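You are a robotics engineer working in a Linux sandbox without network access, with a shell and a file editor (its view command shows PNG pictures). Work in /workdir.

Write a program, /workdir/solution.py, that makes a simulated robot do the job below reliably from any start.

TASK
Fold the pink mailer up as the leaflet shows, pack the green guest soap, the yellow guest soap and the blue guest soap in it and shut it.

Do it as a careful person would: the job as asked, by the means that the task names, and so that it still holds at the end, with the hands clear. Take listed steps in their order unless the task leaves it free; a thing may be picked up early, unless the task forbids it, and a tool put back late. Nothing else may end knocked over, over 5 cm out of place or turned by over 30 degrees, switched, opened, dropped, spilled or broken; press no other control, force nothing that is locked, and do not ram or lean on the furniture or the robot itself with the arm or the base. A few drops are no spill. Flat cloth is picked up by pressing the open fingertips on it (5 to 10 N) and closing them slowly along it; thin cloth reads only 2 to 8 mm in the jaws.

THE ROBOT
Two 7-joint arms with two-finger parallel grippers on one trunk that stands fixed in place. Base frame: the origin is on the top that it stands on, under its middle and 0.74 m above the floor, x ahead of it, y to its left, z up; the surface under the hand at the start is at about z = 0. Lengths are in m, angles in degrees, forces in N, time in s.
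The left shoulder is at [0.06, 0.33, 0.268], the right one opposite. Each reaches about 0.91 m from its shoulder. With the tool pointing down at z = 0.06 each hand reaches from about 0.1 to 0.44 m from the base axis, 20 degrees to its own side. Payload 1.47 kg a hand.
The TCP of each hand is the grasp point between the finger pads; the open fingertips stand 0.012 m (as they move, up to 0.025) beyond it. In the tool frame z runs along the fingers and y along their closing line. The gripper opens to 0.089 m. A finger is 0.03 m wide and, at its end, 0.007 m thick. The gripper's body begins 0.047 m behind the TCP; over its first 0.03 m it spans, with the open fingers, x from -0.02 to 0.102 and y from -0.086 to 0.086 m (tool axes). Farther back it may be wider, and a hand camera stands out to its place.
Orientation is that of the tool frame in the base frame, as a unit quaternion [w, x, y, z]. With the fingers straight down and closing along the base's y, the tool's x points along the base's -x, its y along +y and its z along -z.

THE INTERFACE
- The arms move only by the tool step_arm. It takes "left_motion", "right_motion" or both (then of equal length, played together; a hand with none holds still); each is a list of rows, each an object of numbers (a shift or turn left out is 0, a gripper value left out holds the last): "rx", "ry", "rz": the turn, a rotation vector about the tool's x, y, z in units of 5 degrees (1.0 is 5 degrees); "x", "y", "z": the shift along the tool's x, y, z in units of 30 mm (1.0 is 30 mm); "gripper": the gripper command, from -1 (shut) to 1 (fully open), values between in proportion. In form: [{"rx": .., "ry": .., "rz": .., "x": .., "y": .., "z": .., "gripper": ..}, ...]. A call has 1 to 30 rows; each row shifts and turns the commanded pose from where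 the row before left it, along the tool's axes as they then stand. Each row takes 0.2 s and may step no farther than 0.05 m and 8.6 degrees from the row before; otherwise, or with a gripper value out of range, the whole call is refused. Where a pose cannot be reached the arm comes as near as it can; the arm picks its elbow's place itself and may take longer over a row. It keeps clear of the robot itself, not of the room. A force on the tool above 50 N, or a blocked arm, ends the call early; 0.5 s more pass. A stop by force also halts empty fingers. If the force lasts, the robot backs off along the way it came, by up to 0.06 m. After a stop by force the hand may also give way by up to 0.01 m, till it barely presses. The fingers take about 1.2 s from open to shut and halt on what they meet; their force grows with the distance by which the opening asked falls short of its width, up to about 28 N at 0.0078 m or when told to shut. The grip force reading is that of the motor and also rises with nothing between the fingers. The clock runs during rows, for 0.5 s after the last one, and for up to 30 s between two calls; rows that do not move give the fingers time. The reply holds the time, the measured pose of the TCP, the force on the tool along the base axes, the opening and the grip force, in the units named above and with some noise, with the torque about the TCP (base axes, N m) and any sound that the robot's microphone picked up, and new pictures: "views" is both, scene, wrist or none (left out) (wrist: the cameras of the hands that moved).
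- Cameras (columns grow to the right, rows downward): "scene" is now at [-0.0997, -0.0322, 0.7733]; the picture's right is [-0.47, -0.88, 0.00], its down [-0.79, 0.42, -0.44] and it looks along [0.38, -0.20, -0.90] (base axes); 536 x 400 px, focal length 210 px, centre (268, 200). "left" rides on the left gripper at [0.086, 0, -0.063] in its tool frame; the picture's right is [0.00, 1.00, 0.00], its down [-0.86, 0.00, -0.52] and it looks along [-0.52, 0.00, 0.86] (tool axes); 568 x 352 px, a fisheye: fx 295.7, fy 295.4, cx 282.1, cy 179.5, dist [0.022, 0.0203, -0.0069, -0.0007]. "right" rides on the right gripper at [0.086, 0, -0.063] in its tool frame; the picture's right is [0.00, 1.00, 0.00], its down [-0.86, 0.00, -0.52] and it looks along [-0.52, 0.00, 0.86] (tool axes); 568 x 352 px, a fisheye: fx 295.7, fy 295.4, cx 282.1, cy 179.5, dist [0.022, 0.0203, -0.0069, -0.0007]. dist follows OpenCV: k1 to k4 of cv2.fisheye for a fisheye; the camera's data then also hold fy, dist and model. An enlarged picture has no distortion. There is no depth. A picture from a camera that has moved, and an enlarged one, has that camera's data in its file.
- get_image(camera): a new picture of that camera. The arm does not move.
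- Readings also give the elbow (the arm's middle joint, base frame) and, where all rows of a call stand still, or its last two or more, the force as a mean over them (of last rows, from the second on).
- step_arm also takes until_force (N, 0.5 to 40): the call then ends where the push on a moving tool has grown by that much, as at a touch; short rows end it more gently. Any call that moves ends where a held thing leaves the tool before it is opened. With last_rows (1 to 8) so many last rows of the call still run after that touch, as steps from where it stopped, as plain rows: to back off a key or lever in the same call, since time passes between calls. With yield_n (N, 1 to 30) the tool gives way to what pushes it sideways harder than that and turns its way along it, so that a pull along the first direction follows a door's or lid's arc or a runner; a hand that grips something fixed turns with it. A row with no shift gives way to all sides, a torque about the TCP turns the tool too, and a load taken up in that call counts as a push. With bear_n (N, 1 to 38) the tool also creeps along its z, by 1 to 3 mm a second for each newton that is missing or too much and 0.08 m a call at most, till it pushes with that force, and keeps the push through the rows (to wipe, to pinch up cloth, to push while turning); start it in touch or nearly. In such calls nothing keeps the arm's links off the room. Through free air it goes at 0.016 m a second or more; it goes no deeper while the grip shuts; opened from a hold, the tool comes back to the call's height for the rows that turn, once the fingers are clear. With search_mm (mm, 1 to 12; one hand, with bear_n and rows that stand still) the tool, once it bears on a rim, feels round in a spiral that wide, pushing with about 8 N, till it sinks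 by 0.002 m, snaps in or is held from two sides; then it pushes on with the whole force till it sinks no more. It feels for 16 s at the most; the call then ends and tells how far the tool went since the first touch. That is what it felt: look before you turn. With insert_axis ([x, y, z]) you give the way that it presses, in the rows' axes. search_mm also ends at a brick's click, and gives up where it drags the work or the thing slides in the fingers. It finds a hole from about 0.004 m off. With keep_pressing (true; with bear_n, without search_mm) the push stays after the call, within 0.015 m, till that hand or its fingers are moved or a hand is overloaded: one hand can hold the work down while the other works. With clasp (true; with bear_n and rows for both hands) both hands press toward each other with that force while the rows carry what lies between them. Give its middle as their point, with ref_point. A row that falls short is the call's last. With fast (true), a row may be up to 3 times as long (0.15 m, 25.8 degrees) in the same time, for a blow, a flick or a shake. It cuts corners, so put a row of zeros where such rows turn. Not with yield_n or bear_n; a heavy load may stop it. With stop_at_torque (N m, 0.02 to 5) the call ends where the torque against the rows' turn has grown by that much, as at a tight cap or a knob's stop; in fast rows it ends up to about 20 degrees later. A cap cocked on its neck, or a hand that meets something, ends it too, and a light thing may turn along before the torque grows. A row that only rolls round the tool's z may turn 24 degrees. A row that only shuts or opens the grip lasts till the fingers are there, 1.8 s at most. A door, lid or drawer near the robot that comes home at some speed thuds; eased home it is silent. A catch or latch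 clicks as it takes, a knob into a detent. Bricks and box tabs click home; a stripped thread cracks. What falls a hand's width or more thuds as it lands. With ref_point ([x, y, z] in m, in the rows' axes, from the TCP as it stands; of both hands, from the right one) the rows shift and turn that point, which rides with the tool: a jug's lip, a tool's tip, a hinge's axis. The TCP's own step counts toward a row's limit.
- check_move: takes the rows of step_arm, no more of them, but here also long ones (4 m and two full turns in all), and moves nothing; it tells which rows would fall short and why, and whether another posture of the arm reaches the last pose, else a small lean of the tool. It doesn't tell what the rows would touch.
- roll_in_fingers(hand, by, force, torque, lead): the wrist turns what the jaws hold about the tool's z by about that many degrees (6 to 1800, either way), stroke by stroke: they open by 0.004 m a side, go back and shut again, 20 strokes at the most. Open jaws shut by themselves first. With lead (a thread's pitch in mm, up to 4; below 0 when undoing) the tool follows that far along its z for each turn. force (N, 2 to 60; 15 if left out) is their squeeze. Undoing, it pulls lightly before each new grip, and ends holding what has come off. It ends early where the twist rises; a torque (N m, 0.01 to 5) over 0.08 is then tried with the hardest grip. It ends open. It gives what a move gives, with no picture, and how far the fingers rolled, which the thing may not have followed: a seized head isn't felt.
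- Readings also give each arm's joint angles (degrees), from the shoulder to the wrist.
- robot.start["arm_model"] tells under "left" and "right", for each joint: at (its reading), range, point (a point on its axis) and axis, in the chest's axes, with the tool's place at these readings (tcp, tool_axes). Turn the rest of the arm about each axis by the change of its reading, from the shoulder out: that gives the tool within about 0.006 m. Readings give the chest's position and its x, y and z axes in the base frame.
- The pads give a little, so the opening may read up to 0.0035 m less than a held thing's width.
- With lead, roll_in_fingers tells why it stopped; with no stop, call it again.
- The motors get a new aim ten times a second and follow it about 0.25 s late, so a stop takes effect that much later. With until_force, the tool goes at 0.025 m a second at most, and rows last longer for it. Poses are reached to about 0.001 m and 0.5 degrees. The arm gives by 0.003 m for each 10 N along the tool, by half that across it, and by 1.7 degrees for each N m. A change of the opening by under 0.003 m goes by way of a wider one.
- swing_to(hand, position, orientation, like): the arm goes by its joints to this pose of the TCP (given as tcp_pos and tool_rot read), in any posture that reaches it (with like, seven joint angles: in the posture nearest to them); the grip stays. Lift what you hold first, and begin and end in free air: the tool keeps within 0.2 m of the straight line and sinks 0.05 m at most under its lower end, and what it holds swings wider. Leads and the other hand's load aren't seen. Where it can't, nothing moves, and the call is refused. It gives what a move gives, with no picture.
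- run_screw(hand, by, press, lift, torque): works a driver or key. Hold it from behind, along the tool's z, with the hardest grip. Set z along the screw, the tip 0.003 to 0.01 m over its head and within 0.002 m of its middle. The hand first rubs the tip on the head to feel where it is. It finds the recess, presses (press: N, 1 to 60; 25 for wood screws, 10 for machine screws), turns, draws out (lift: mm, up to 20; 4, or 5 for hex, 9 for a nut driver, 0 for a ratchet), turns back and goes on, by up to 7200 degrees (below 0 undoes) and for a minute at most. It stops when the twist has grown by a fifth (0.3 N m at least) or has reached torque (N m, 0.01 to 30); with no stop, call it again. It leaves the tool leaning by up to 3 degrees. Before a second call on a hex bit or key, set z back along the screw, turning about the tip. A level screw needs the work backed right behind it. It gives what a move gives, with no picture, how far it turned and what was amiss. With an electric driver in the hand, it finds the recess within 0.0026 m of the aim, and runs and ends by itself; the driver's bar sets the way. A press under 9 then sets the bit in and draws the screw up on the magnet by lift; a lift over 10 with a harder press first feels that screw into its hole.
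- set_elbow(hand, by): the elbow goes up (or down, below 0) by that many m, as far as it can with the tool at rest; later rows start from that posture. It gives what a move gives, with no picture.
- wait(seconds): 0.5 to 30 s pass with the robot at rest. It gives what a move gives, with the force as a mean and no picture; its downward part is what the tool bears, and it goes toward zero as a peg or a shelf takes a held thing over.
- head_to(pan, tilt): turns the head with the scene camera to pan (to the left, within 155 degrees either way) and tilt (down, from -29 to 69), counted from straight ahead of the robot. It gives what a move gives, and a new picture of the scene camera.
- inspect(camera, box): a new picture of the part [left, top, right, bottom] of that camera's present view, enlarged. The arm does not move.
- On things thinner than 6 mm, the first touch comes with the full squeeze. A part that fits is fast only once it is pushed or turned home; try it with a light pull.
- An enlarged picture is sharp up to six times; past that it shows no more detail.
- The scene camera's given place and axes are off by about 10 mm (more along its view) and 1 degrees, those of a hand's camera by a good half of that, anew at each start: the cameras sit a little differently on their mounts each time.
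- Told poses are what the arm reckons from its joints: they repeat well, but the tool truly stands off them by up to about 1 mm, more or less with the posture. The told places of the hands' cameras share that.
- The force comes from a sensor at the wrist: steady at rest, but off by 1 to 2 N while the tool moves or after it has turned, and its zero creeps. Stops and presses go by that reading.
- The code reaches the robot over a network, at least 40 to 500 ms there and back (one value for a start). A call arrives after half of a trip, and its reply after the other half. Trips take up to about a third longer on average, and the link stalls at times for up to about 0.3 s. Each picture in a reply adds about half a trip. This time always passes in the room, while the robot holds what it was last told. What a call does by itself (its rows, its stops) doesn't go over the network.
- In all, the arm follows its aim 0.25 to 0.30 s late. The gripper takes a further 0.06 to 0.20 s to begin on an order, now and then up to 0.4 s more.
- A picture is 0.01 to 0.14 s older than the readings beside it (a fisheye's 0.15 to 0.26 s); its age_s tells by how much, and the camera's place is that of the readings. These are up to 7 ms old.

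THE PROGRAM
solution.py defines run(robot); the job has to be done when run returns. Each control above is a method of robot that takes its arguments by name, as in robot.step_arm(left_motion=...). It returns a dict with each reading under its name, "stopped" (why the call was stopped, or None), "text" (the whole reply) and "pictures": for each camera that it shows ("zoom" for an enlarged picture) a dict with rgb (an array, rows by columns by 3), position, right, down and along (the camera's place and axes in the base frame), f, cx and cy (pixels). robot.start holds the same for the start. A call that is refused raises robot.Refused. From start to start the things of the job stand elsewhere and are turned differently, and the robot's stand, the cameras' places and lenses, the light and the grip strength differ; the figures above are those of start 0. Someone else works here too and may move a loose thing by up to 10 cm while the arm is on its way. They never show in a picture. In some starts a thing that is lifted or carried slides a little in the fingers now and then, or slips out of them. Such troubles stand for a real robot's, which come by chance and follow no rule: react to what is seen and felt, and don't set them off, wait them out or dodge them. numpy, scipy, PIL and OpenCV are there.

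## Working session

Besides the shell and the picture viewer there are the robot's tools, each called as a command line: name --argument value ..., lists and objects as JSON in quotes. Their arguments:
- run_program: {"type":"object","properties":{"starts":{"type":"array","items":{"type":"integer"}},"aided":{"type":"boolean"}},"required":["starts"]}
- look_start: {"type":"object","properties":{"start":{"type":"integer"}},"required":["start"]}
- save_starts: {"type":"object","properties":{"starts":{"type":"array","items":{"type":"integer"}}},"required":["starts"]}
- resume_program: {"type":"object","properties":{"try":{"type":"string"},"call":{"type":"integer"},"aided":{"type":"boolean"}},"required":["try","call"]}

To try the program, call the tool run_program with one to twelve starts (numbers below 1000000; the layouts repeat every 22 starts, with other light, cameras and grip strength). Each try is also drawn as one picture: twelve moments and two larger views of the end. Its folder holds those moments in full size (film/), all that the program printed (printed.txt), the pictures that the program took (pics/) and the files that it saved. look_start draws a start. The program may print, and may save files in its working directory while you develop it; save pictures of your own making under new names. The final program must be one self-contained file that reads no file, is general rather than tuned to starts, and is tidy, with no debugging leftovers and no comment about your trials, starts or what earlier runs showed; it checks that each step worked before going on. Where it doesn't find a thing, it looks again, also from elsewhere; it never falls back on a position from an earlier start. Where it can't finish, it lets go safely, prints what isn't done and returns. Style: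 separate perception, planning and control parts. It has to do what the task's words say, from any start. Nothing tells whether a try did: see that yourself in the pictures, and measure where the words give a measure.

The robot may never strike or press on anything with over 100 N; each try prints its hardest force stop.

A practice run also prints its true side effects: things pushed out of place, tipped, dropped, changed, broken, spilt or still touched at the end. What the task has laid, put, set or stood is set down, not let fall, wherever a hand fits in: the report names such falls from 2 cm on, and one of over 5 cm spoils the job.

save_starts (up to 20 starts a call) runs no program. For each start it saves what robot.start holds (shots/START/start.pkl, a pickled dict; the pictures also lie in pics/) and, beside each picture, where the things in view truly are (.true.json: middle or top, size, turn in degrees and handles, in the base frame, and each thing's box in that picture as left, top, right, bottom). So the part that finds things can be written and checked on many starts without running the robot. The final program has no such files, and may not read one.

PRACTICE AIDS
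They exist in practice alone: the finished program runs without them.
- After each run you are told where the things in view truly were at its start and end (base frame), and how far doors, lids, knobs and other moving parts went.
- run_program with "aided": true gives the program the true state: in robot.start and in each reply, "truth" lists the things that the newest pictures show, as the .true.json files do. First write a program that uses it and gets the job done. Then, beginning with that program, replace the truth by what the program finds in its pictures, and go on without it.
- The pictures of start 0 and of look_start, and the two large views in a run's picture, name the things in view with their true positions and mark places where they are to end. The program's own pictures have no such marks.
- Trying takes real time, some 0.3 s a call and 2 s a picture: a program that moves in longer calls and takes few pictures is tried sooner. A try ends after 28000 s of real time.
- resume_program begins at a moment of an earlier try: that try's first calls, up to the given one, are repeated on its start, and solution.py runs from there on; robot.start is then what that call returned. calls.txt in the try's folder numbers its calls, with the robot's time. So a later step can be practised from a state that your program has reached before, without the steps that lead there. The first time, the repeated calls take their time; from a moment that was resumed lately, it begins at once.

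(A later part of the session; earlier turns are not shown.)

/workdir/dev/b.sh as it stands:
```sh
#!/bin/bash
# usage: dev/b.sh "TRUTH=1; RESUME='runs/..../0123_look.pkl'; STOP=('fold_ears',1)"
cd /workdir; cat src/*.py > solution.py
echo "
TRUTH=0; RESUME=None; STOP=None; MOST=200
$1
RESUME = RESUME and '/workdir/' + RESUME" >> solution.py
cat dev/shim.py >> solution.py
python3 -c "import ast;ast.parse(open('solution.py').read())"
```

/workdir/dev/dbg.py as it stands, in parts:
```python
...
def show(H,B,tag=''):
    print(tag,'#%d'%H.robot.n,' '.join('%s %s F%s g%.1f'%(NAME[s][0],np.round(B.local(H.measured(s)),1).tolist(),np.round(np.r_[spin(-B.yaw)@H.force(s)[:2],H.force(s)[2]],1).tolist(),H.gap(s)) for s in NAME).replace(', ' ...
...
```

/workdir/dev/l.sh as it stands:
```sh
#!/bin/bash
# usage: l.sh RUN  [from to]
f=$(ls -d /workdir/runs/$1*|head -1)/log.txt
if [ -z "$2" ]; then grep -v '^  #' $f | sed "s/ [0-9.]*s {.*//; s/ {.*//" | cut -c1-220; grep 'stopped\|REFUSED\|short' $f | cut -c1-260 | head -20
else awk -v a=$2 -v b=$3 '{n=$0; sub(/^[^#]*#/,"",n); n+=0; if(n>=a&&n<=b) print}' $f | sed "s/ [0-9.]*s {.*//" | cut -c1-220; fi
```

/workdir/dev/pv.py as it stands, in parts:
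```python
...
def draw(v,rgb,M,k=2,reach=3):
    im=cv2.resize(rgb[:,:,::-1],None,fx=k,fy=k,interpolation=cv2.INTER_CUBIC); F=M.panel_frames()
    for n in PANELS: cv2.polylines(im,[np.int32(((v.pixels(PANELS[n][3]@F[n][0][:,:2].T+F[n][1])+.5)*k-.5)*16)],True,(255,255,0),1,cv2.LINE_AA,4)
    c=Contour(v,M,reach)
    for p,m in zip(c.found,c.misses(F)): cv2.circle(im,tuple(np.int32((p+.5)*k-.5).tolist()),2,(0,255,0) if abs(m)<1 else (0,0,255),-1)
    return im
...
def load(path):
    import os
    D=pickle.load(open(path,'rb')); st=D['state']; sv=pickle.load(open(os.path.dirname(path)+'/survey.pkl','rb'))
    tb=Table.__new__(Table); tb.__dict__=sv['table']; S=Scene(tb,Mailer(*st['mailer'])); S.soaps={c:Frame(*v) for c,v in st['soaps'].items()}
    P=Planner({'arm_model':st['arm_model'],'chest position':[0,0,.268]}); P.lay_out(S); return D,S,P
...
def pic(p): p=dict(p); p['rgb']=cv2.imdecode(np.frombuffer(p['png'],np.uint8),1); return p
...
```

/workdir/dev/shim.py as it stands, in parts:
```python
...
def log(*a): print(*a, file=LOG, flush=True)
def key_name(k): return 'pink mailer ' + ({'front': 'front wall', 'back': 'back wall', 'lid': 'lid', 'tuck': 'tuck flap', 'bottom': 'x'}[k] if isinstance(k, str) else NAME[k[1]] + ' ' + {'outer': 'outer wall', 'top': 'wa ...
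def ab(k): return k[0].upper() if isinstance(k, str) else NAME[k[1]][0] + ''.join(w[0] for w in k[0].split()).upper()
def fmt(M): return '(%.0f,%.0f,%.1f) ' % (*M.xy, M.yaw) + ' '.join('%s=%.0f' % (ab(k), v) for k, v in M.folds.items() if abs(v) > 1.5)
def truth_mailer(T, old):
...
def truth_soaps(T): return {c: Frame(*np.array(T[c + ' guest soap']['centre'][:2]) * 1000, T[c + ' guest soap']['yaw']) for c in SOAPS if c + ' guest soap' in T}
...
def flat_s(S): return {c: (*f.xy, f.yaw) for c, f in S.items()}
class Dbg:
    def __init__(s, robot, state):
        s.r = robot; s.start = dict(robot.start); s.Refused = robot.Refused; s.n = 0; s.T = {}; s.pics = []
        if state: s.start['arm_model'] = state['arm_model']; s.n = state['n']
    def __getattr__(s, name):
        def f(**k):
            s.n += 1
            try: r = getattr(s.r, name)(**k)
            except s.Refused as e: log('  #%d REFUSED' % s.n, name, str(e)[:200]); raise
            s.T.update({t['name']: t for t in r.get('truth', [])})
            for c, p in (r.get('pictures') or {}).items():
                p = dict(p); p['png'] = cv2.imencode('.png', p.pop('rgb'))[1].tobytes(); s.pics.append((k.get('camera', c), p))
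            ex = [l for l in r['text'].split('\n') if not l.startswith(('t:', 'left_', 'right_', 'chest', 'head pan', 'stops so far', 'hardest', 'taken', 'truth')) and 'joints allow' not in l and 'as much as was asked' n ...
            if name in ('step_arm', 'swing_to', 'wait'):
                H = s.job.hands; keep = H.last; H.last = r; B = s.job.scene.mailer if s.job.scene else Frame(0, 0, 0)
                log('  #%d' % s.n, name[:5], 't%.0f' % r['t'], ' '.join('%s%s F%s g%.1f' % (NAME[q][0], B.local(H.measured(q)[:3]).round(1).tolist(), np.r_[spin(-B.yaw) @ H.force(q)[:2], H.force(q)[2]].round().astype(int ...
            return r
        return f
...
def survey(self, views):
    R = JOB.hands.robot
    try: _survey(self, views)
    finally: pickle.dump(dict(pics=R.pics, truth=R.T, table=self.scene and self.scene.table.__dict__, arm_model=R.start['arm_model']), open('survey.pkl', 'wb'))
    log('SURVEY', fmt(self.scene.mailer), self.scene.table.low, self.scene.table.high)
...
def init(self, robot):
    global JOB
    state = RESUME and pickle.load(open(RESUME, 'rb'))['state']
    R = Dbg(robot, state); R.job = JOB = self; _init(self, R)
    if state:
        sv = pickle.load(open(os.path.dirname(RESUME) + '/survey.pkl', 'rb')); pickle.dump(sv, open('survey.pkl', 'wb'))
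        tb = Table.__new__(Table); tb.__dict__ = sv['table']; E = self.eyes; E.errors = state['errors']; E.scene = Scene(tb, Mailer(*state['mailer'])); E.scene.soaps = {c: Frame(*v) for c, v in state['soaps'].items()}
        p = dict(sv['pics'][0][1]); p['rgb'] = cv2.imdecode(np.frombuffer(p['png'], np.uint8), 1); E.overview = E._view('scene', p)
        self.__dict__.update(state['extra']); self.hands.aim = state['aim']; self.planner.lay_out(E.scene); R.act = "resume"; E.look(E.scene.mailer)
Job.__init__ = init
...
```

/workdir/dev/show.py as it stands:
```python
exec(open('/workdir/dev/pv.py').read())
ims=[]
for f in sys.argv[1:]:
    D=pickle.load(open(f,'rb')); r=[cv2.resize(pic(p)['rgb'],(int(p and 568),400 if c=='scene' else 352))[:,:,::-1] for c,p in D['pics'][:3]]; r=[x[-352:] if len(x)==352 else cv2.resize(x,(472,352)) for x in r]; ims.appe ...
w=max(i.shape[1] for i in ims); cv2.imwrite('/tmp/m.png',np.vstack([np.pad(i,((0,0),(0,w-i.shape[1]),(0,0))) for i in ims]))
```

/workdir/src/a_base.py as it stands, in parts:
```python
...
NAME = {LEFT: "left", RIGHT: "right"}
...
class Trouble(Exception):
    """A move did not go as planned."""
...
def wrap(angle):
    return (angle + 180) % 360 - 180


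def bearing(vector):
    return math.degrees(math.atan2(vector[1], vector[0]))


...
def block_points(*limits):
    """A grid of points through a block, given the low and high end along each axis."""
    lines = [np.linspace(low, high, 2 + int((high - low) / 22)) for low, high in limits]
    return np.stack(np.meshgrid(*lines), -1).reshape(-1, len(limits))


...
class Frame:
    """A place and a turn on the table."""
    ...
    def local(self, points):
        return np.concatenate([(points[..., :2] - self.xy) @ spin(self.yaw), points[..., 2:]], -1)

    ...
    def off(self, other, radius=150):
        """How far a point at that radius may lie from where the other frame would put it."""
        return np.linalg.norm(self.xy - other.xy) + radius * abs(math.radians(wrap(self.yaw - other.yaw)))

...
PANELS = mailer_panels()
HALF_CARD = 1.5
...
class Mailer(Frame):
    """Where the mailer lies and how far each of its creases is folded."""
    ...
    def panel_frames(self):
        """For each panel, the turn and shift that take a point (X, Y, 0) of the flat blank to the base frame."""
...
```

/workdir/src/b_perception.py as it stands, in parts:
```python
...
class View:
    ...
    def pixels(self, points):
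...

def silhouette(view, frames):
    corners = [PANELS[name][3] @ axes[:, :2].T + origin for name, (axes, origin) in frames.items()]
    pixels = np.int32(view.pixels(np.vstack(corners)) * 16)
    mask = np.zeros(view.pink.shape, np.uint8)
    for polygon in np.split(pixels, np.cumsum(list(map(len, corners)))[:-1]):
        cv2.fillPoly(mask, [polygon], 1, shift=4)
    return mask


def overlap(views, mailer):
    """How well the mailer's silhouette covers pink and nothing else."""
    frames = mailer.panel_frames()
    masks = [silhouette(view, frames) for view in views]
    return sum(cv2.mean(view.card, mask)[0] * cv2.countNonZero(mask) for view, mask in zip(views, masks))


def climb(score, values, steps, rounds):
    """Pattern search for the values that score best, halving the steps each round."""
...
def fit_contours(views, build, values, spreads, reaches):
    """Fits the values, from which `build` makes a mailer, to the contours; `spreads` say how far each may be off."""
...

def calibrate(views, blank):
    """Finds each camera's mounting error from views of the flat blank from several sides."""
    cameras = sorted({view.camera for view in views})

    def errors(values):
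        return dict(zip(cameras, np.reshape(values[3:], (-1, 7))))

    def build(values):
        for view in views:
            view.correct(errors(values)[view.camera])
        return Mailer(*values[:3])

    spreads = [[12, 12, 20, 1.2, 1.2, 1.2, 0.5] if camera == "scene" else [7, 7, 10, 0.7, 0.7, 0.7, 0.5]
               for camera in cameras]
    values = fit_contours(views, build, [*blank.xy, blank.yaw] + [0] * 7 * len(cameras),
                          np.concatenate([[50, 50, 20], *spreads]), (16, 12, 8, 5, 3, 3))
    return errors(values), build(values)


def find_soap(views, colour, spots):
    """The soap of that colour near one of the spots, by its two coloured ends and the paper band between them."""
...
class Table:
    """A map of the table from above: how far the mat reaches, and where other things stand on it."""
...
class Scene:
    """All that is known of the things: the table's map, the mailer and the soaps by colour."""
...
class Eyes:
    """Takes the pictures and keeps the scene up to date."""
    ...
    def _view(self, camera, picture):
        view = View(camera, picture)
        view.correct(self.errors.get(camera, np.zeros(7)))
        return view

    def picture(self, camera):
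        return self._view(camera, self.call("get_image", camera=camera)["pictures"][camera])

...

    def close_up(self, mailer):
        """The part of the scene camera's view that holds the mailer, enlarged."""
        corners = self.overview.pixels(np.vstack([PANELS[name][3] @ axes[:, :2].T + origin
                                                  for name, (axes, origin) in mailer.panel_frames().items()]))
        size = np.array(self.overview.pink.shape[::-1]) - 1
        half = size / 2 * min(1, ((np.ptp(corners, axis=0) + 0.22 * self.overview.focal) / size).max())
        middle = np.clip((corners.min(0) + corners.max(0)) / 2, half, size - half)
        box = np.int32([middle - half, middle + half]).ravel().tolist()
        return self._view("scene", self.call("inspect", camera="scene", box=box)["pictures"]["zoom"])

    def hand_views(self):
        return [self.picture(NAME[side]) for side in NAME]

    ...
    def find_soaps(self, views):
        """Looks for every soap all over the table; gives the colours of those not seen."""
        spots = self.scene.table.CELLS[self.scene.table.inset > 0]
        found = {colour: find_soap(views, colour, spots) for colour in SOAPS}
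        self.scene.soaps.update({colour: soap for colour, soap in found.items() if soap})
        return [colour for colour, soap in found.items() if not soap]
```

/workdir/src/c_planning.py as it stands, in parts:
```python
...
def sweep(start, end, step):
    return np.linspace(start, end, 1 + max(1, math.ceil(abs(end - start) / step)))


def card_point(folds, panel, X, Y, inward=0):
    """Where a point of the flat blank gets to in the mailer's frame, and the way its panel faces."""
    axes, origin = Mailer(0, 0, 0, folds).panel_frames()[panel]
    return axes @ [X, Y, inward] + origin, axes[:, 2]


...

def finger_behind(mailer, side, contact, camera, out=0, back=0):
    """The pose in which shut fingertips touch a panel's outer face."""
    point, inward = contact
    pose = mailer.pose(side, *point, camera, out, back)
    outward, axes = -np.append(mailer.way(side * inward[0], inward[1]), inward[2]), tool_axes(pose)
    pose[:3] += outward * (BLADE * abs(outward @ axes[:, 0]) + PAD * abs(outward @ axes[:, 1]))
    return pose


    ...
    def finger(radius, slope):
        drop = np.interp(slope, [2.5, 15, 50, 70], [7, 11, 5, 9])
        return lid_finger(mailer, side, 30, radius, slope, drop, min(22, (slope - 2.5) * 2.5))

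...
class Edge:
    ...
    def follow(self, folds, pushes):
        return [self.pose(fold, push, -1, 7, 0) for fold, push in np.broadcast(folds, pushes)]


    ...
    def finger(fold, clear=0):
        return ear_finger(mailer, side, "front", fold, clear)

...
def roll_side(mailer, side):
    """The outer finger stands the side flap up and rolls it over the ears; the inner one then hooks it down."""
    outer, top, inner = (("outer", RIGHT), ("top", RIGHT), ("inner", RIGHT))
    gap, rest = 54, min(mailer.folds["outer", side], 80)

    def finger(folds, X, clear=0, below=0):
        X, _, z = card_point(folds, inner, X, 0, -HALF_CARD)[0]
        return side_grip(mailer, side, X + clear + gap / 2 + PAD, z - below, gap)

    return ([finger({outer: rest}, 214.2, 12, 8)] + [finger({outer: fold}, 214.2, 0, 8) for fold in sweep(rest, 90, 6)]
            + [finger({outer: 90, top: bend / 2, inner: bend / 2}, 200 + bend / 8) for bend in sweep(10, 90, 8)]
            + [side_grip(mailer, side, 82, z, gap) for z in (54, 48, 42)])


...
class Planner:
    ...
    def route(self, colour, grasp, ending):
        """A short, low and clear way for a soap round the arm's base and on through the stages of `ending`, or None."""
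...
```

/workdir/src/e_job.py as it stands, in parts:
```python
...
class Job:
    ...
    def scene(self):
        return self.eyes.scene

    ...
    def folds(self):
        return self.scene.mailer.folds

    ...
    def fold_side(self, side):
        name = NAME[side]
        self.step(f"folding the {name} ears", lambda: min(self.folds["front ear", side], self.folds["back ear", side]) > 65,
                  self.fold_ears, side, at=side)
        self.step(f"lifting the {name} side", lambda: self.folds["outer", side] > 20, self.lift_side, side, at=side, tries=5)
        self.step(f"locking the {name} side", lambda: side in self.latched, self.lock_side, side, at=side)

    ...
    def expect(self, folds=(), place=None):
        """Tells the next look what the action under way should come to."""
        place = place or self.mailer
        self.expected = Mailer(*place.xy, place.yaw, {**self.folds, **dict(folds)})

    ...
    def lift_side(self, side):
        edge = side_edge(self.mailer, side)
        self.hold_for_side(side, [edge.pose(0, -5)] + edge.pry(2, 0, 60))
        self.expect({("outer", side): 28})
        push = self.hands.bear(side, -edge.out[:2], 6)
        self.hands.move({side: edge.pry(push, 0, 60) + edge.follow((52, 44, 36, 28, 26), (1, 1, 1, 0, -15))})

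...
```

```bash
cd /workdir && python3 - <<'EOF'
p='src/b_perception.py'; s=open(p).read()
s=s.replace('''def calibrate(views, blank):''','''def place_mailer(views, mailer):
    """The score and the mailer, folded as it is, at the place nearby that matches best."""
    score, place = climb(lambda values: overlap(views, Mailer(*values, mailer.folds)),
                         [*mailer.xy, mailer.yaw], [24, 24, 8], 4)
    return score, Mailer(*place, mailer.folds)


def find_mailer(views, before, expected):
    """The mailer's place and folds after an action that may or may not have come to what was expected."""
    guesses = [Mailer(*place.xy, place.yaw, shape.folds) for place in (expected, before) for shape in (expected, before)]
    mailer = place_mailer(views, max(guesses, key=lambda guess: overlap(views, guess)))[1]
    worked = [name for name in PANELS if expected.folds[name] != before.folds[name] or name in ("front", "back")]
    mailer.folds.update(expected.folds)
    for _ in range(2):
        for name in worked:
            def score(fold):
                return (overlap(views, Mailer(*mailer.xy, mailer.yaw, {**mailer.folds, name: fold}))
                        - abs(fold - expected.folds[name]))

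            low, high = sorted((before.folds[name], expected.folds[name]))
            mailer.folds[name] = max([expected.folds[name], *np.arange(max(low - 21, min(low, 0)), high + 22, 3)], key=score)
        mailer = place_mailer(views, mailer)[1]

    def build(values):
        return Mailer(*values[:3], zip(creased, values[3:]))

    creased = [name for name in PANELS if abs(mailer.folds[name]) > 3.5]
    return build(fit_contours(views, build, [*mailer.xy, mailer.yaw, *map(mailer.folds.get, creased)],
                              np.array([8, 8, 3] + [6 if name in worked else 2 for name in creased]), (5, 3, 3)))


def calibrate(views, blank):''')
s=s.replace('''    def close_up(self, mailer):
        """The part of the scene camera's view that holds the mailer, enlarged."""
        corners = self.overview.pixels(np.vstack([PANELS[name][3] @ axes[:, :2].T + origin
                                                  for name, (axes, origin) in mailer.panel_frames().items()]))
''','''    def close_up(self, *mailers):
        """The part of the scene camera's view where the mailer may be, enlarged."""
        corners = self.overview.pixels(np.vstack([part for mailer in mailers for part in outlines(mailer.panel_frames())]))
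''').replace('''def silhouette(view, frames):
    corners = [PANELS[name][3] @ axes[:, :2].T + origin for name, (axes, origin) in frames.items()]
''','''def outlines(frames):
    return [PANELS[name][3] @ axes[:, :2].T + origin for name, (axes, origin) in frames.items()]


def silhouette(view, frames):
    corners = outlines(frames)
''')
s+='''
    def look(self, expected):
        """Finds the mailer and the soaps anew."""
        views = [self.close_up(self.scene.mailer, expected)] + self.hand_views()
        self.scene.mailer = find_mailer(views, self.scene.mailer, expected)
        self.find_soaps(views)

    def confirm(self, camera):
        """A last glance before a hand lands: the mailer must still be where it was."""
        views, mailer = [self.picture(camera)], self.scene.mailer
        score, found = place_mailer(views, mailer)
        if found.off(mailer) > 12 and overlap(views, mailer) < 0.9 * score:
            raise Trouble("the mailer is no longer where it was")

    def confirm_soap(self, camera, colour):
        """The soap as seen from right above it."""
        soap = self.scene.soaps.pop(colour)
        found = find_soap([self.picture(camera)], colour, soap.xy + block_points((-11, 11), (-11, 11)))
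        if found:
            found.yaw = soap.yaw + wrap(2 * (found.yaw - soap.yaw)) / 2
            self.scene.soaps[colour] = found
        if not found or found.off(soap, 35) > 16:
            raise Trouble(f"the {colour} soap is no longer where it was")
        return found
'''
open(p,'w').write(s)
EOF
cat >> dev/pv.py <<'EOF'
def key_name(k): return 'pink mailer ' + ({'front': 'front wall', 'back': 'back wall', 'lid': 'lid', 'tuck': 'tuck flap', 'bottom': 'x'}[k] if isinstance(k, str) else NAME[k[1]] + ' ' + {'outer': 'outer wall', 'top': 'wall top', 'inner': 'inner wall', 'wing': 'lid wing'}.get(k[0], k[0]))
_s=open('/workdir/dev/shim.py').read(); exec(_s[_s.index('def ab(k)'):_s.index('class Dbg')])
def replay(path,before=None):
    import os
    D=pickle.load(open(path,'rb')); st=D['state']; sv=pickle.load(open(os.path.dirname(path)+'/survey.pkl','rb'))
    tb=Table.__new__(Table); tb.__dict__=sv['table']; S=Scene(tb,before or Mailer(*D['before'][0])); S.soaps={c:Frame(*v) for c,v in D['before'][1].items()}
    pics=list(D['pics'])
    def call(name,camera,**k): c,p=pics.pop(0); return {'pictures':{'zoom' if name=='inspect' else c:pic(p)}}
    E=Eyes(call); E.errors=st['errors']; E.scene=S; E.overview=E._view('scene',pic(sv['pics'][0][1]))
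    V=[E._view(c,pic(p)) for c,p in D['pics']]
    for v,(c,p) in zip(V,D['pics']): v.rgb=pic(p)['rgb']
    return D,E,V
def panel(V,M,h=330):
    out=[]
    for v in V[:3]:
        im=draw(v,v.rgb,M); px=(v.pixels(np.vstack(outlines(M.panel_frames())))*2); c=(px.min(0)+px.max(0))/2; w=max(np.ptp(px,axis=0)*[1,1.6])/2+30
        out.append(cv2.resize(cv2.getRectSubPix(im,(int(2*w),int(2*w/1.6)),tuple(c)),(int(h*1.6),h),interpolation=cv2.INTER_AREA))
    return np.hstack(out)
EOF
cat > dev/lk.py <<'EOF'
exec(open('/workdir/dev/pv.py').read())
ims=[]
for f in sys.argv[1:]:
    D,E,V=replay(f); t=time.time(); T=D['truth']; S=E.scene
    if D['kind']=='look':
        ex=Mailer(*D['args'][0]); E.look(ex); M=S.mailer; print(f[5:8],f[-13:-9],D['act'][:10],fmt(M),'%.1fs'%(time.time()-t),end=' | ')
        if T:
            TM=truth_mailer(T,M); print(TM.local(M.xy).round(1),round(wrap(M.yaw-TM.yaw),1),' '.join('%s%+.0f'%(ab(k),M.folds[k]-TM.folds[k]) for k in PANELS if abs(M.folds[k]-TM.folds[k])>1.5),' '.join('%s%.0f/%.0f'%(c[0],np.linalg.norm(S.soaps[c].xy-f.xy),wrap(2*(S.soaps[c].yaw-f.yaw))/2) for c,f in truth_soaps(T).items() if c in S.soaps),end='')
        print(); ims.append(panel(V,M))
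    elif D['kind']=='confirm':
        sc,fo=place_mailer(V,S.mailer); print(f[5:8],D['act'],round(fo.off(S.mailer)),round(overlap(V,S.mailer)/sc,3),round(sc),end='; ')
    else:
        c=D['args'][1]; tr=truth_soaps(T).get(c)
        try: r=E.confirm_soap(*D['args']); print(c,tr and (tr.local(r.xy).round(1),round(wrap(2*(r.yaw-tr.yaw))/2,1)))
        except Trouble as e: print(e)
if ims: cv2.imwrite('/tmp/m.png',np.vstack(ims[-5:]))
EOF
python3 dev/lk.py runs/065*/0*confirm*.pkl runs/066*/0*confirm.pkl; echo; python3 dev/lk.py runs/065*/0*look.pkl runs/066*/0{273,293,308,327,354,375}_look.pkl runs/069*/0{378,404}_look.pkl
```

```text
green (array([-1.4, -0.7]), -2.0)
green (array([0. , 0.5]), -1.0)
the green soap is no longer where it was
green (array([-1. ,  0.1]), -2.0)
yellow (array([-1. ,  0.1]), -2.0)
the yellow soap is no longer where it was
yellow (array([-1.5, -0.1]), -1.0)
blue (array([-2.5, -1.4]), 1.0)
065 clasp 3 0.997 64094; 065 raise_lid 0 1.0 114573; 065 clasp 14 0.986 67546; 065 stand_lid 0 1.0 79157; 065 carry 3 0.999 11206; 066 lift_front 3 0.994 144247; 066 fold_front 0 1.0 157891; 066 carry 3 0.978 15797; 066 fold_back 3 1.0 63588; 066 fold_ears 3 0.988 82024; 066 lift_side 3 0.989 80720; 
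065 0028 survey (144,-46,272.6)  0.7s | [0.5 1. ] -0.0  g0/0 y2/-1 b1/1
065 0051 park_one (144,-46,-87.4)  0.7s | [0.5 1.1] -0.0  g172/14 y0/-3 b1/0
065 0070 park_one (144,-46,-87.4)  0.7s | [0.5 1. ] -0.0  g132/-89 y2/-2 b1/0
065 0080 park_one (144,-46,-87.4)  0.5s | [0.6 1. ] -0.0  g1/-1 y2/-1 b1/0
065 0097 park_one (144,-46,-87.4)  0.6s | [0.6 1. ] -0.0  g3/-1 y2/-1 b1/0
065 0116 park_one (144,-46,-87.4)  0.5s | [0.5 1.1] -0.0  g2/0 y120/2 b1/0
065 0126 park_one (144,-46,-87.4)  0.5s | [0.5 1.1] -0.0  g3/-1 y1/0 b1/0
065 0147 park_one (144,-46,-87.4)  0.5s | [0.6 1. ] -0.0  g2/-2 y2/-1 b1/0
065 0166 park_one (144,-46,-87.4)  0.5s | [0.5 1.1] 0.0  g2/-1 y2/-1 b0/-5
065 0182 clasp (101,7,-89.3)  0.5s | [0.7 1. ] 0.1  g2/-1 y1/-1 b1/-1
065 0205 raise_lid (100,8,-89.6) B=33 L=6 0.6s | [0.9 0.7] 0.2  g2/-1 y2/-1 b0/-4
065 0220 clasp (189,-102,-89.5) B=33 L=6 0.8s | [0.3 0.7] 0.1  g2/0 y2/-2 b1/-1
065 0238 stand_lid (189,-100,-89.2) B=71 0.8s | [0.3 1.3] 0.3 B+3 L-7 g3/-1 y2/-1 b0/0
065 0253 carry (242,-14,-89.7) B=70 L=7 0.7s | [0.5 0.9] 0.2  g2/-1 y2/-1 b1/-3
066 0273 lift_front (241,-11,-89.7) F=25 B=68 L=7 0.8s | [0.1 0.4] 0.1  g3/-1 y2/-1 b0/-2
066 0293 fold_front (238,-10,-88.9) F=90 B=67 L=7 lFE=-12 rFE=-13 0.6s | [0.2 0.5] 0.1  g2/-1 y2/-1 b0/-5
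066 0308 carry (256,-55,-89.8) F=90 B=70 L=7 lFE=-12 rFE=-13 0.6s | [-0.   0.7] 0.2  g3/0 y2/-1 b0/-2
066 0327 fold_back (255,-53,-89.7) F=90 B=87 L=7 lFE=-12 lBE=-5 rFE=-13 rBE=-9 0.6s | [0.3 1. ] 0.0  g2/-1 y2/-1 b0/0
066 0354 fold_ears (254,-54,-89.7) F=85 B=78 L=7 lFE=96 lBE=99 rFE=-13 rBE=-8 0.8s | [-0.   1.1] -0.0  g2/-1 y1/0 b0/0
066 0375 lift_side (253,-55,-89.8) F=85 B=78 L=9 lFE=95 lBE=95 rFE=-13 rBE=-9 0.6s | [-0.  1.] 0.2  g2/0 y2/-1 b0/-2
069 0378 lift_side (253,-55,-89.9) F=85 B=78 L=8 lFE=95 lBE=95 lO=21 rFE=-13 rBE=-8 0.6s | [-0.2  1.1] 0.1  g2/-2 y2/-1 b0/-4
069 0404 lock_side (251,-56,-90.0) F=90 B=86 L=9 lFE=90 lBE=98 lO=13 lI=8 rFE=-13 rBE=-9 0.7s | [0.1 0.5] 0.0 lI+7 g2/-1 y2/-1 b0/0
```

```bash
cd /workdir && python3 dev/show.py runs/065*/0051_look.pkl runs/065*/0116_look.pkl; cp /tmp/m.png /tmp/m2.png; python3 dev/lk.py  runs/069*/0{378,404}_look.pkl >/dev/null; python3 -c "
import cv2,numpy as np
a,b=cv2.imread('/tmp/m.png'),cv2.imread('/tmp/m2.png'); w=min(a.shape[1],b.shape[1]); cv2.imwrite('/tmp/m.png',np.vstack([a[:,:w],b[:,:w]]))"
```

```text
(no output)
```

View /tmp/m.png

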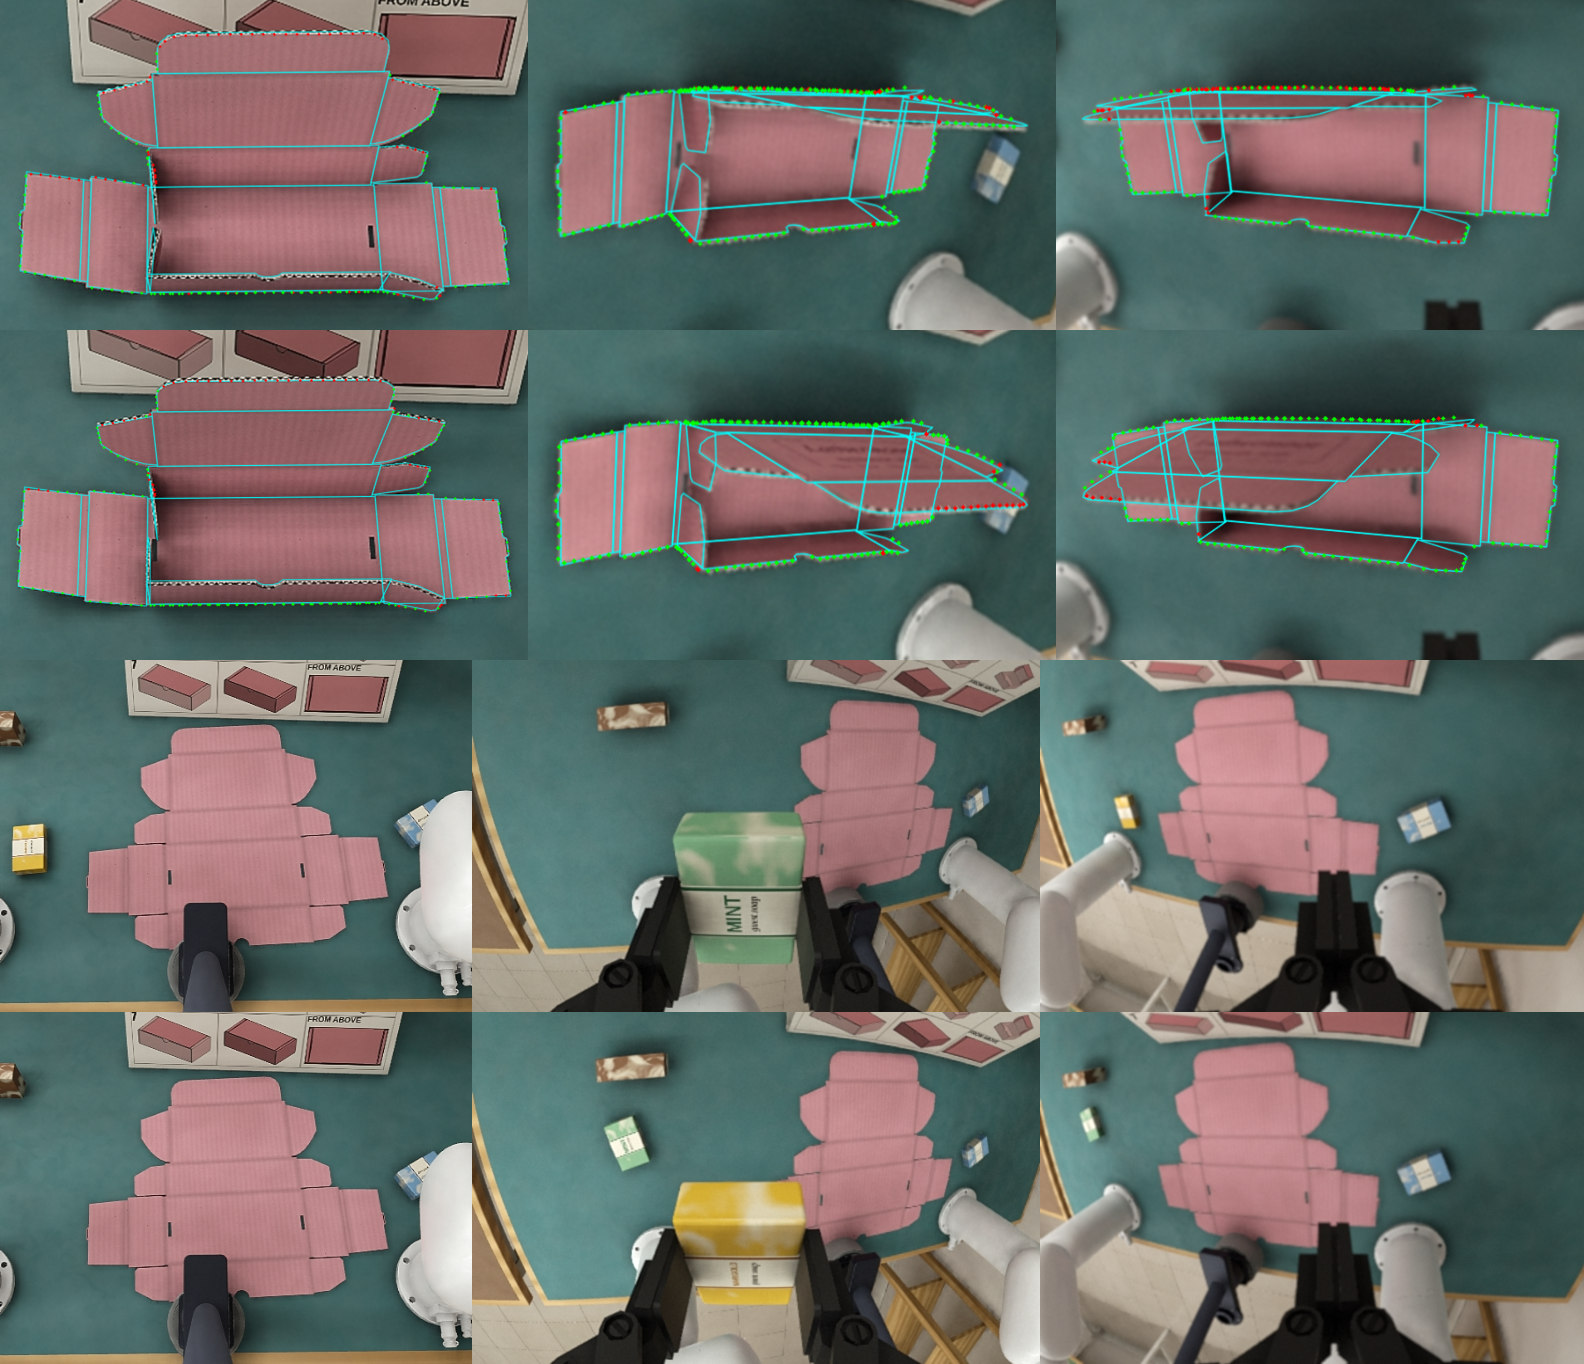

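```bash
cd /workdir && sed -i 's/creased = \[name for name in PANELS if abs(mailer.folds\[name\]) > 3.5\]/creased = [name for name in PANELS if abs(mailer.folds[name]) > 3.5 or expected.folds[name] != before.folds[name]]/' src/b_perception.py && sed -i 's/self.folds\["outer", side\] > 20/self.folds["outer", side] > 15/' src/e_job.py
dev/b.sh "RESUME='runs/069_start16/0378_look.pkl'; MOST=40"; sed -i 's/E.look(E.scene.mailer)$/D = pickle.load(open(RESUME, "rb")); E.scene.mailer = Mailer(*D["before"][0]); E.look(Mailer(*D["args"][0]))/' dev/shim.py; dev/b.sh "RESUME='runs/069_start16/0378_look.pkl'; MOST=40"
```

```text
(no output)
```

resume_program --try "069_start16" --call 378 --aided true

```text
start 16: the program ran to its end; ended at 1019 s after 125 calls; force stops 2, the hardest at 59 N; side effects: none; picture: runs/070_start16/film.png
truly, at the start (base frame, m): pink mailer middle [0.143, -0.045, 0.002], turned -88.0 degrees; green guest soap middle [0.342, 0.171, 0.01], turned -135.0 degrees; pink mailer inside top [0.147, -0.045, 0.003], turned -88.0 degrees; yellow guest soap middle [0.182, 0.256, 0.01], turned 6.0 degrees; blue guest soap middle [0.217, -0.326, 0.01], turned 120.0 degrees; mailer leaflet middle [0.503, -0.093, 0.133], turned -92.0 degrees; coffee soap bar middle [0.378, 0.33, 0.029], turned -92.0 degrees; pink mailer right lid wing middle [0.303, -0.15, 0.002], turned to 0.0 degrees (shut 90.0, open 0.0); pink mailer left lid wing middle [0.294, 0.072, 0.002], turned to 0.0 degrees (shut 90.0, open 0.0); pink mailer right back ear middle [0.225, -0.164, 0.002], turned to 0.0 degrees (shut 90.0, open 0.0); pink mailer tuck flap middle [0.371, -0.036, 0.002], turned to -0.0 degrees (shut 90.0, open 0.0); pink mailer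 lid middle [0.298, -0.039, 0.002], turned to -0.0 degrees (shut 90.0, open 0.0); pink mailer back wall middle [0.222, -0.042, 0.002], turned to -0.0 degrees (shut 90.0, open 0.0); pink mailer left back ear middle [0.215, 0.08, 0.002], turned to 0.0 degrees (shut 90.0, open 0.0); pink mailer right outer wall middle [0.149, -0.175, 0.002], turned to -0.0 degrees (shut 90.0, open 0.0); pink mailer right wall top middle [0.15, -0.205, 0.002], turned to 0.0 degrees (shut 90.0, open 0.0)
truly, at the end (base frame, m): pink mailer middle [0.277, -0.047, 0.002], turned -89.0 degrees; green guest soap middle [0.272, 0.356, 0.01], turned 13.0 degrees; pink mailer inside top [0.281, -0.047, 0.003], turned -89.0 degrees; yellow guest soap middle [0.277, 0.455, 0.01], turned -162.0 degrees; blue guest soap middle [0.229, -0.391, 0.01], turned 160.0 degrees; pink mailer right lid wing middle [0.287, -0.153, 0.08], turned to 44.7 degrees (shut 90.0, open 0.0); pink mailer tuck flap middle [0.242, -0.048, 0.139], turned to -0.7 degrees (shut 90.0, open 0.0); pink mailer left lid wing middle [0.292, 0.064, 0.09], turned to -1.3 degrees (shut 90.0, open 0.0); pink mailer lid middle [0.294, -0.047, 0.089], turned to 49.3 degrees (shut 90.0, open 0.0); pink mailer right back ear middle [0.336, -0.168, 0.026], turned to -9.8 degrees (shut 90.0, open 0.0); coffee soap bar middle [0.378, 0.33, 0.029], turned -92.0 degrees; pink mailer right front ear middle [0.222, -0.17, 0.026], turned to -12.2 degrees (shut 90.0, open 0.0); pink mailer right inner wall middle [0.281, -0.236, 0.002], turned to -0.0 degrees (shut 90.0, open 0.0); pink mailer right wall top middle [0.28, -0.207, 0.002], turned to 0.1 degrees (shut 90.0, open 0.0); pink mailer left inner wall middle [0.272, 0.14, 0.015], turned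 to 0.0 degrees (shut 90.0, open 0.0); pink mailer right outer wall middle [0.28, -0.177, 0.002], turned to 0.0 degrees (shut 90.0, open 0.0)
truly, parts that move: pink mailer right lid wing turns from 90 (shut) to 0 (open) degrees: 0 at the start, 0 to 45.9 on the way, 44.7 at the end; pink mailer left lid wing turns from 90 (shut) to 0 (open) degrees: 0 at the start, -1.3 to 0 on the way, -1.3 at the end; pink mailer right back ear turns from 90 (shut) to 0 (open) degrees: 0 at the start, -9.9 to 0 on the way, -9.8 at the end; pink mailer tuck flap turns from 90 (shut) to 0 (open) degrees: -0 at the start, -1.4 to 0.7 on the way, -0.7 at the end; pink mailer lid turns from 90 (shut) to 0 (open) degrees: -0 at the start, -0 to 86.5 on the way, 49.3 at the end; pink mailer back wall turns from 90 (shut) to 0 (open) degrees: -0 at the start, -0 to 92.7 on the way, 87.1 at the end; pink mailer left back ear turns from 90 (shut) to 0 (open) degrees: 0 at the start, 0 to 97.1 on the way, 96.8 at the end; pink mailer right outer wall turns from 90 (shut) to 0 (open) degrees: -0 at the start, -0 to 0.2 on the way, 0 at the end
fold back: stopped in row 21 (right hand): the force on the tool passed its limit at 50 N (the readings are from after the stop); the commanded pose is now the measured one
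fold ears: the mailer is no longer where it was
fold ears: stopped in row 2 (right hand): the force on the tool passed its limit at 59 N (the readings are from after the stop); the commanded pose is now the measured one
carry: the fingers did not close on the card
carry: the fingers did not close on the card
carry: the fingers did not close on the card
carry: the fingers did not close on the card
carry: the fingers did not close on the card
carry: the fingers did not close on the card
carry: the fingers did not close on the card
Not done, nor anything after it: bringing the mailer to where it can be folded.
```

```bash
cd /workdir && dev/l.sh 070 | grep -v TRUE
```

```text
LOOK #381 (253,-55,-89.9) F=85 B=78 L=7 lFE=95 lBE=95 lO=21 rFE=-13 rBE=-8
ACT #381 fold_back [1]
TROUBLE stopped in row 21 (right hand): the force on the tool passed its limit at 50 N (the readings are from after the stop); the commanded pose is now the measured one [('fold_back', 1589), ('push_lid', 1579), ('move',
LOOK #398 (258,-55,-86.7) F=89 B=107 L=8 lFE=95 lBE=-3 lO=11 rFE=-13 rBE=-14
ACT #398 fold_ears [-1]
TROUBLE the mailer is no longer where it was [('fold_ears', 1609), ('hold_for_side', 1565), ('hold_down', 1554), ('approach', 1485), ('f', 1831), ('confirm', 671)]
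LOOK #410 (258,-57,-86.8) F=89 B=106 L=9 lFE=95 lO=9 rFE=-13 rBE=-14
ACT #410 fold_ears [-1]
TROUBLE stopped in row 2 (right hand): the force on the tool passed its limit at 59 N (the readings are from after the stop); the commanded pose is now the measured one [('fold_ears', 1609), ('hold_for_side', 1565), ('ho
LOOK #423 (271,-48,-88.5) F=88 B=106 L=10 lFE=95 lO=10 rFE=-13 rBE=-14
ACT #423 carry [[255.0, -55.0]]
TROUBLE the fingers did not close on the card [('carry', 1544), ('pinch', 1321)]
LOOK #434 (271,-48,-88.5) F=88 B=106 L=10 lFE=95 lO=10 rFE=-13 rBE=-14
ACT #434 carry [[255.0, -55.0]]
TROUBLE the fingers did not close on the card [('carry', 1544), ('pinch', 1321)]
LOOK #445 (271,-48,-88.5) F=88 B=105 L=11 lFE=95 lO=10 rFE=-13 rBE=-14
ACT #445 carry [[255.0, -55.0]]
TROUBLE the fingers did not close on the card [('carry', 1544), ('pinch', 1321)]
LOOK #456 (271,-48,-88.5) F=88 B=104 L=13 lFE=95 lO=10 rFE=-13 rBE=-14
ACT #456 carry [[255.0, -55.0]]
TROUBLE the fingers did not close on the card [('carry', 1544), ('pinch', 1321)]
LOOK #467 (271,-48,-88.5) F=88 B=103 L=14 lFE=95 lO=10 rFE=-13 rBE=-14
ACT #467 carry [[255.0, -55.0]]
TROUBLE the fingers did not close on the card [('carry', 1544), ('pinch', 1321)]
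LOOK #478 (271,-48,-88.5) F=88 B=109 L=15 lFE=95 lO=10 rFE=-13 rBE=-15
ACT #478 carry [[255.0, -55.0]]
TROUBLE the fingers did not close on the card [('carry', 1544), ('pinch', 1321)]
LOOK #489 (274,-48,-88.5) F=89 B=107 L=15 lFE=95 lO=10 rFE=-13 rBE=-15
ACT #489 carry [[255.0, -55.0]]
TROUBLE the fingers did not close on the card [('carry', 1544), ('pinch', 1321)]
LOOK #502 (277,-47,-88.5) F=88 B=101 L=15 lFE=95 lO=10 rFE=-12 rBE=-15
  #392 step_ t840 l[-199.7,10.1,2.8] F[-1,0,2] g0.0 r[-31.0,27.4,56.0] F[1,0,3] g0.0 stopped in row 21 (right hand): the force on the tool passed its limit at 50 N (the readings are from after the stop); the commanded pose is now the measured one
TROUBLE stopped in row 21 (right hand): the force on the tool passed its limit at 50 N (the readings are from after the stop); the commanded pose is now the measured one [('fold_back', 1589), ('push_lid', 1579), ('move', 1271)]
  #416 step_ t889 l[-168.0,86.0,250.0] F[-1,1,1] g0.0 r[60.8,-10.8,48.5] F[2,0,5] g88.5 stopped in row 2 (right hand): the force on the tool passed its limit at 59 N (the readings are from after the stop); the commanded pose is now the measured one
TROUBLE stopped in row 2 (right hand): the force on the tool passed its limit at 59 N (the readings are from after the stop); the commanded pose is now the measured one [('fold_ears', 1609), ('hold_for_side', 1565), ('hold_down', 1554), ('approach', 1486), ('g
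```

```bash
cd /workdir && cat >> dev/shim.py <<'EOF'
_step = Job.step
def step(self, name, *a, **k):
    global FROM
    if FROM and FROM not in name or name in self.__dict__.setdefault('steps_done', []): return
    FROM = None; _step(self, name, *a, **k); self.steps_done = self.steps_done + [name]
Job.step = step
EOF
sed -i 's/TRUTH=0; RESUME=None;/TRUTH=0; FROM=None; RESUME=None;/' dev/b.sh
sed -i 's/    if FROM and FROM not in name or name in self.__dict__.setdefault(.steps_done., \[\]): return/    if FROM and FROM not in name: self.steps_done = self.__dict__.get("steps_done", []) + [name]\n    if name in self.__dict__.setdefault("steps_done", []): return/' dev/shim.py
dev/b.sh "RESUME='runs/069_start16/0378_look.pkl'; MOST=40; FROM='locking the left'"
```

```text
(no output)
```

resume_program --try "069_start16" --call 378 --aided true

```text
start 16: the program ran to its end; ended at 1320 s after 198 calls; force stops 0; side effects: none; picture: runs/071_start16/film.png
truly, at the start (base frame, m): pink mailer middle [0.143, -0.045, 0.002], turned -88.0 degrees; green guest soap middle [0.342, 0.171, 0.01], turned -135.0 degrees; pink mailer inside top [0.147, -0.045, 0.003], turned -88.0 degrees; yellow guest soap middle [0.182, 0.256, 0.01], turned 6.0 degrees; blue guest soap middle [0.217, -0.326, 0.01], turned 120.0 degrees; mailer leaflet middle [0.503, -0.093, 0.133], turned -92.0 degrees; coffee soap bar middle [0.378, 0.33, 0.029], turned -92.0 degrees; pink mailer right lid wing middle [0.303, -0.15, 0.002], turned to 0.0 degrees (shut 90.0, open 0.0); pink mailer left lid wing middle [0.294, 0.072, 0.002], turned to 0.0 degrees (shut 90.0, open 0.0); pink mailer right back ear middle [0.225, -0.164, 0.002], turned to 0.0 degrees (shut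 90.0, open 0.0); pink mailer tuck flap middle [0.371, -0.036, 0.002], turned to -0.0 degrees (shut 90.0, open 0.0); pink mailer lid middle [0.298, -0.039, 0.002], turned to -0.0 degrees (shut 90.0, open 0.0); pink mailer back wall middle [0.222, -0.042, 0.002], turned to -0.0 degrees (shut 90.0, open 0.0); pink mailer left back ear middle [0.215, 0.08, 0.002], turned to 0.0 degrees (shut 90.0, open 0.0); pink mailer right outer wall middle [0.149, -0.175, 0.002], turned to -0.0 degrees (shut 90.0, open 0.0); pink mailer right wall top middle [0.15, -0.205, 0.002], turned to 0.0 degrees (shut 90.0, open 0.0)
truly, at the end (base frame, m): pink mailer middle [0.255, 0.051, 0.002], turned -90.0 degrees; green guest soap middle [0.272, 0.356, 0.01], turned 13.0 degrees; pink mailer inside top [0.259, 0.051, 0.003], turned -90.0 degrees; yellow guest soap middle [0.277, 0.455, 0.01], turned -162.0 degrees; blue guest soap middle [0.229, -0.391, 0.01], turned 160.0 degrees; pink mailer left lid wing middle [0.302, 0.161, 0.105], turned to 0.0 degrees (shut 90.0, open 0.0); pink mailer tuck flap middle [0.292, 0.05, 0.176], turned to 1.4 degrees (shut 90.0, open 0.0); pink mailer right lid wing middle [0.3, -0.061, 0.105], turned to 0.1 degrees (shut 90.0, open 0.0); pink mailer lid middle [0.301, 0.05, 0.104], turned to 7.3 degrees (shut 90.0, open 0.0); pink mailer left wall top middle [0.255, 0.151, 0.055], turned to 85.2 degrees (shut 90.0, open 0.0); pink mailer left outer wall middle [0.255, 0.154, 0.028], turned to 89.5 degrees (shut 90.0, open 0.0); pink mailer left inner wall middle [0.255, 0.147, 0.029], turned to 94.0 degrees (shut 90.0, open 0.0); pink mailer right inner wall middle [0.254, -0.132, 0.034], turned to 0.3 degrees (shut 90.0, open 0.0); coffee soap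 bar middle [0.378, 0.33, 0.029], turned -92.0 degrees; pink mailer right wall top middle [0.254, -0.105, 0.023], turned to 0.2 degrees (shut 90.0, open 0.0); mailer leaflet middle [0.503, -0.093, 0.133], turned -92.0 degrees
truly, parts that move: pink mailer right lid wing turns from 90 (shut) to 0 (open) degrees: 0 at the start, -0.1 to 0.1 on the way, 0.1 at the end; pink mailer left lid wing turns from 90 (shut) to 0 (open) degrees: 0 at the start, 0 to 0 on the way, 0 at the end; pink mailer right back ear turns from 90 (shut) to 0 (open) degrees: 0 at the start, -9.9 to 170.1 on the way, 99.9 at the end; pink mailer tuck flap turns from 90 (shut) to 0 (open) degrees: -0 at the start, -0 to 1.5 on the way, 1.4 at the end; pink mailer lid turns from 90 (shut) to 0 (open) degrees: -0 at the start, -0 to 7.6 on the way, 7.3 at the end; pink mailer back wall turns from 90 (shut) to 0 (open) degrees: -0 at the start, -0 to 89.4 on the way, 89.4 at the end; pink mailer left back ear turns from 90 (shut) to 0 (open) degrees: 0 at the start, 0 to 97.1 on the way, 89.5 at the end; pink mailer right outer wall turns from 90 (shut) to 0 (open) degrees: -0 at the start, -0 to 28.4 on the way, 22 at the end
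Not done, nor anything after it: locking the right side.
```

```bash
cd /workdir && dev/l.sh 071 | grep -v TRUE
```

```text
LOOK #381 (253,-55,-89.9) F=84 B=78 L=9 lFE=95 lBE=95 lO=21 rFE=-13 rBE=-8
ACT #381 lock_side [-1]
LOOK #409 (252,-55,-90.0) F=89 B=86 L=10 lFE=90 lBE=95 lO=14 lT=-9 lI=17 rFE=-13 rBE=-8
ACT #409 lock_side [-1]
LOOK #435 (251,-56,-90.0) F=90 B=86 L=10 lFE=90 lBE=90 lO=89 lT=88 lI=90 rFE=-13 rBE=-8
ACT #435 carry [[255.0, 55.0]]
LOOK #451 (255,54,-90.0) F=89 B=86 L=10 lFE=90 lBE=90 lO=89 lT=88 lI=90 rFE=-13 rBE=-7
ACT #451 fold_ears [1]
LOOK #475 (255,53,-89.9) F=89 B=86 L=10 lFE=90 lBE=90 lO=89 lT=88 lI=90 rFE=96 rBE=95
ACT #475 lift_side [1]
LOOK #495 (255,52,-90.0) F=89 B=86 L=10 lFE=90 lBE=90 lO=89 lT=88 lI=90 rFE=96 rBE=95 rO=22
ACT #495 lock_side [1]
LOOK #523 (255,51,-90.4) F=91 B=87 L=10 lFE=90 lBE=90 lO=89 lT=87 lI=90 rFE=90 rBE=94 rO=15 rT=-6 rI=12
ACT #523 lock_side [1]
LOOK #548 (255,51,-90.2) F=91 B=88 L=10 lFE=90 lBE=90 lO=89 lT=87 lI=90 rFE=90 rBE=91 rO=20 rT=-11 rI=18
ACT #548 lock_side [1]
LOOK #575 (255,50,-90.2) F=91 B=88 L=11 lFE=90 lBE=90 lO=89 lT=87 lI=90 rFE=90 rBE=97 rO=22 rT=-16 rI=22
```

```bash
cd /workdir && python3 - <<'EOF'
p='src/c_planning.py'; s=open(p).read()
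s=s.replace('''    return ([finger({outer: rest}, 214.2, 12, 8)] + [finger({outer: fold}, 214.2, 0, 8) for fold in sweep(rest, 90, 6)]
''','''    return ([finger({outer: rest}, 214.2, 12, 8)]
            + [finger({outer: fold}, 214.2, np.interp(fold, [60, 90], [-3, 0]), 8) for fold in sweep(rest, 90, 5)]
''').replace('''min(mailer.folds["outer", side], 80)''','''min(side_chord(mailer.folds, side), 80)''').replace('''def finger_behind(''','''def side_chord(folds, side):
    """The slope of the line from a side flap's root to its end."""
    X, _, z = card_point(folds, ("inner", side), side * 214.2, 0)[0]
    return bearing([side * X - 103.2, z - HALF_CARD])


def finger_behind(''')
open(p,'w').write(s)
p='src/e_job.py'; s=open(p).read()
s=s.replace('''self.expect({("outer", side): 28})''','''self.expect({("outer", side): 29})''').replace("edge.follow((52, 44, 36, 28, 26), (1, 1, 1, 0, -15))","edge.follow((66, 70, 60, 50, 40, 32, 28), (1, 1, 1, 1, 1, 0, -15))").replace('self.folds["outer", side] > 15','side_chord(self.folds, side) > 15')
open(p,'w').write(s)
EOF
dev/b.sh "RESUME='runs/071_start16/0475_look.pkl'; MOST=40"
```

```text
(no output)
```

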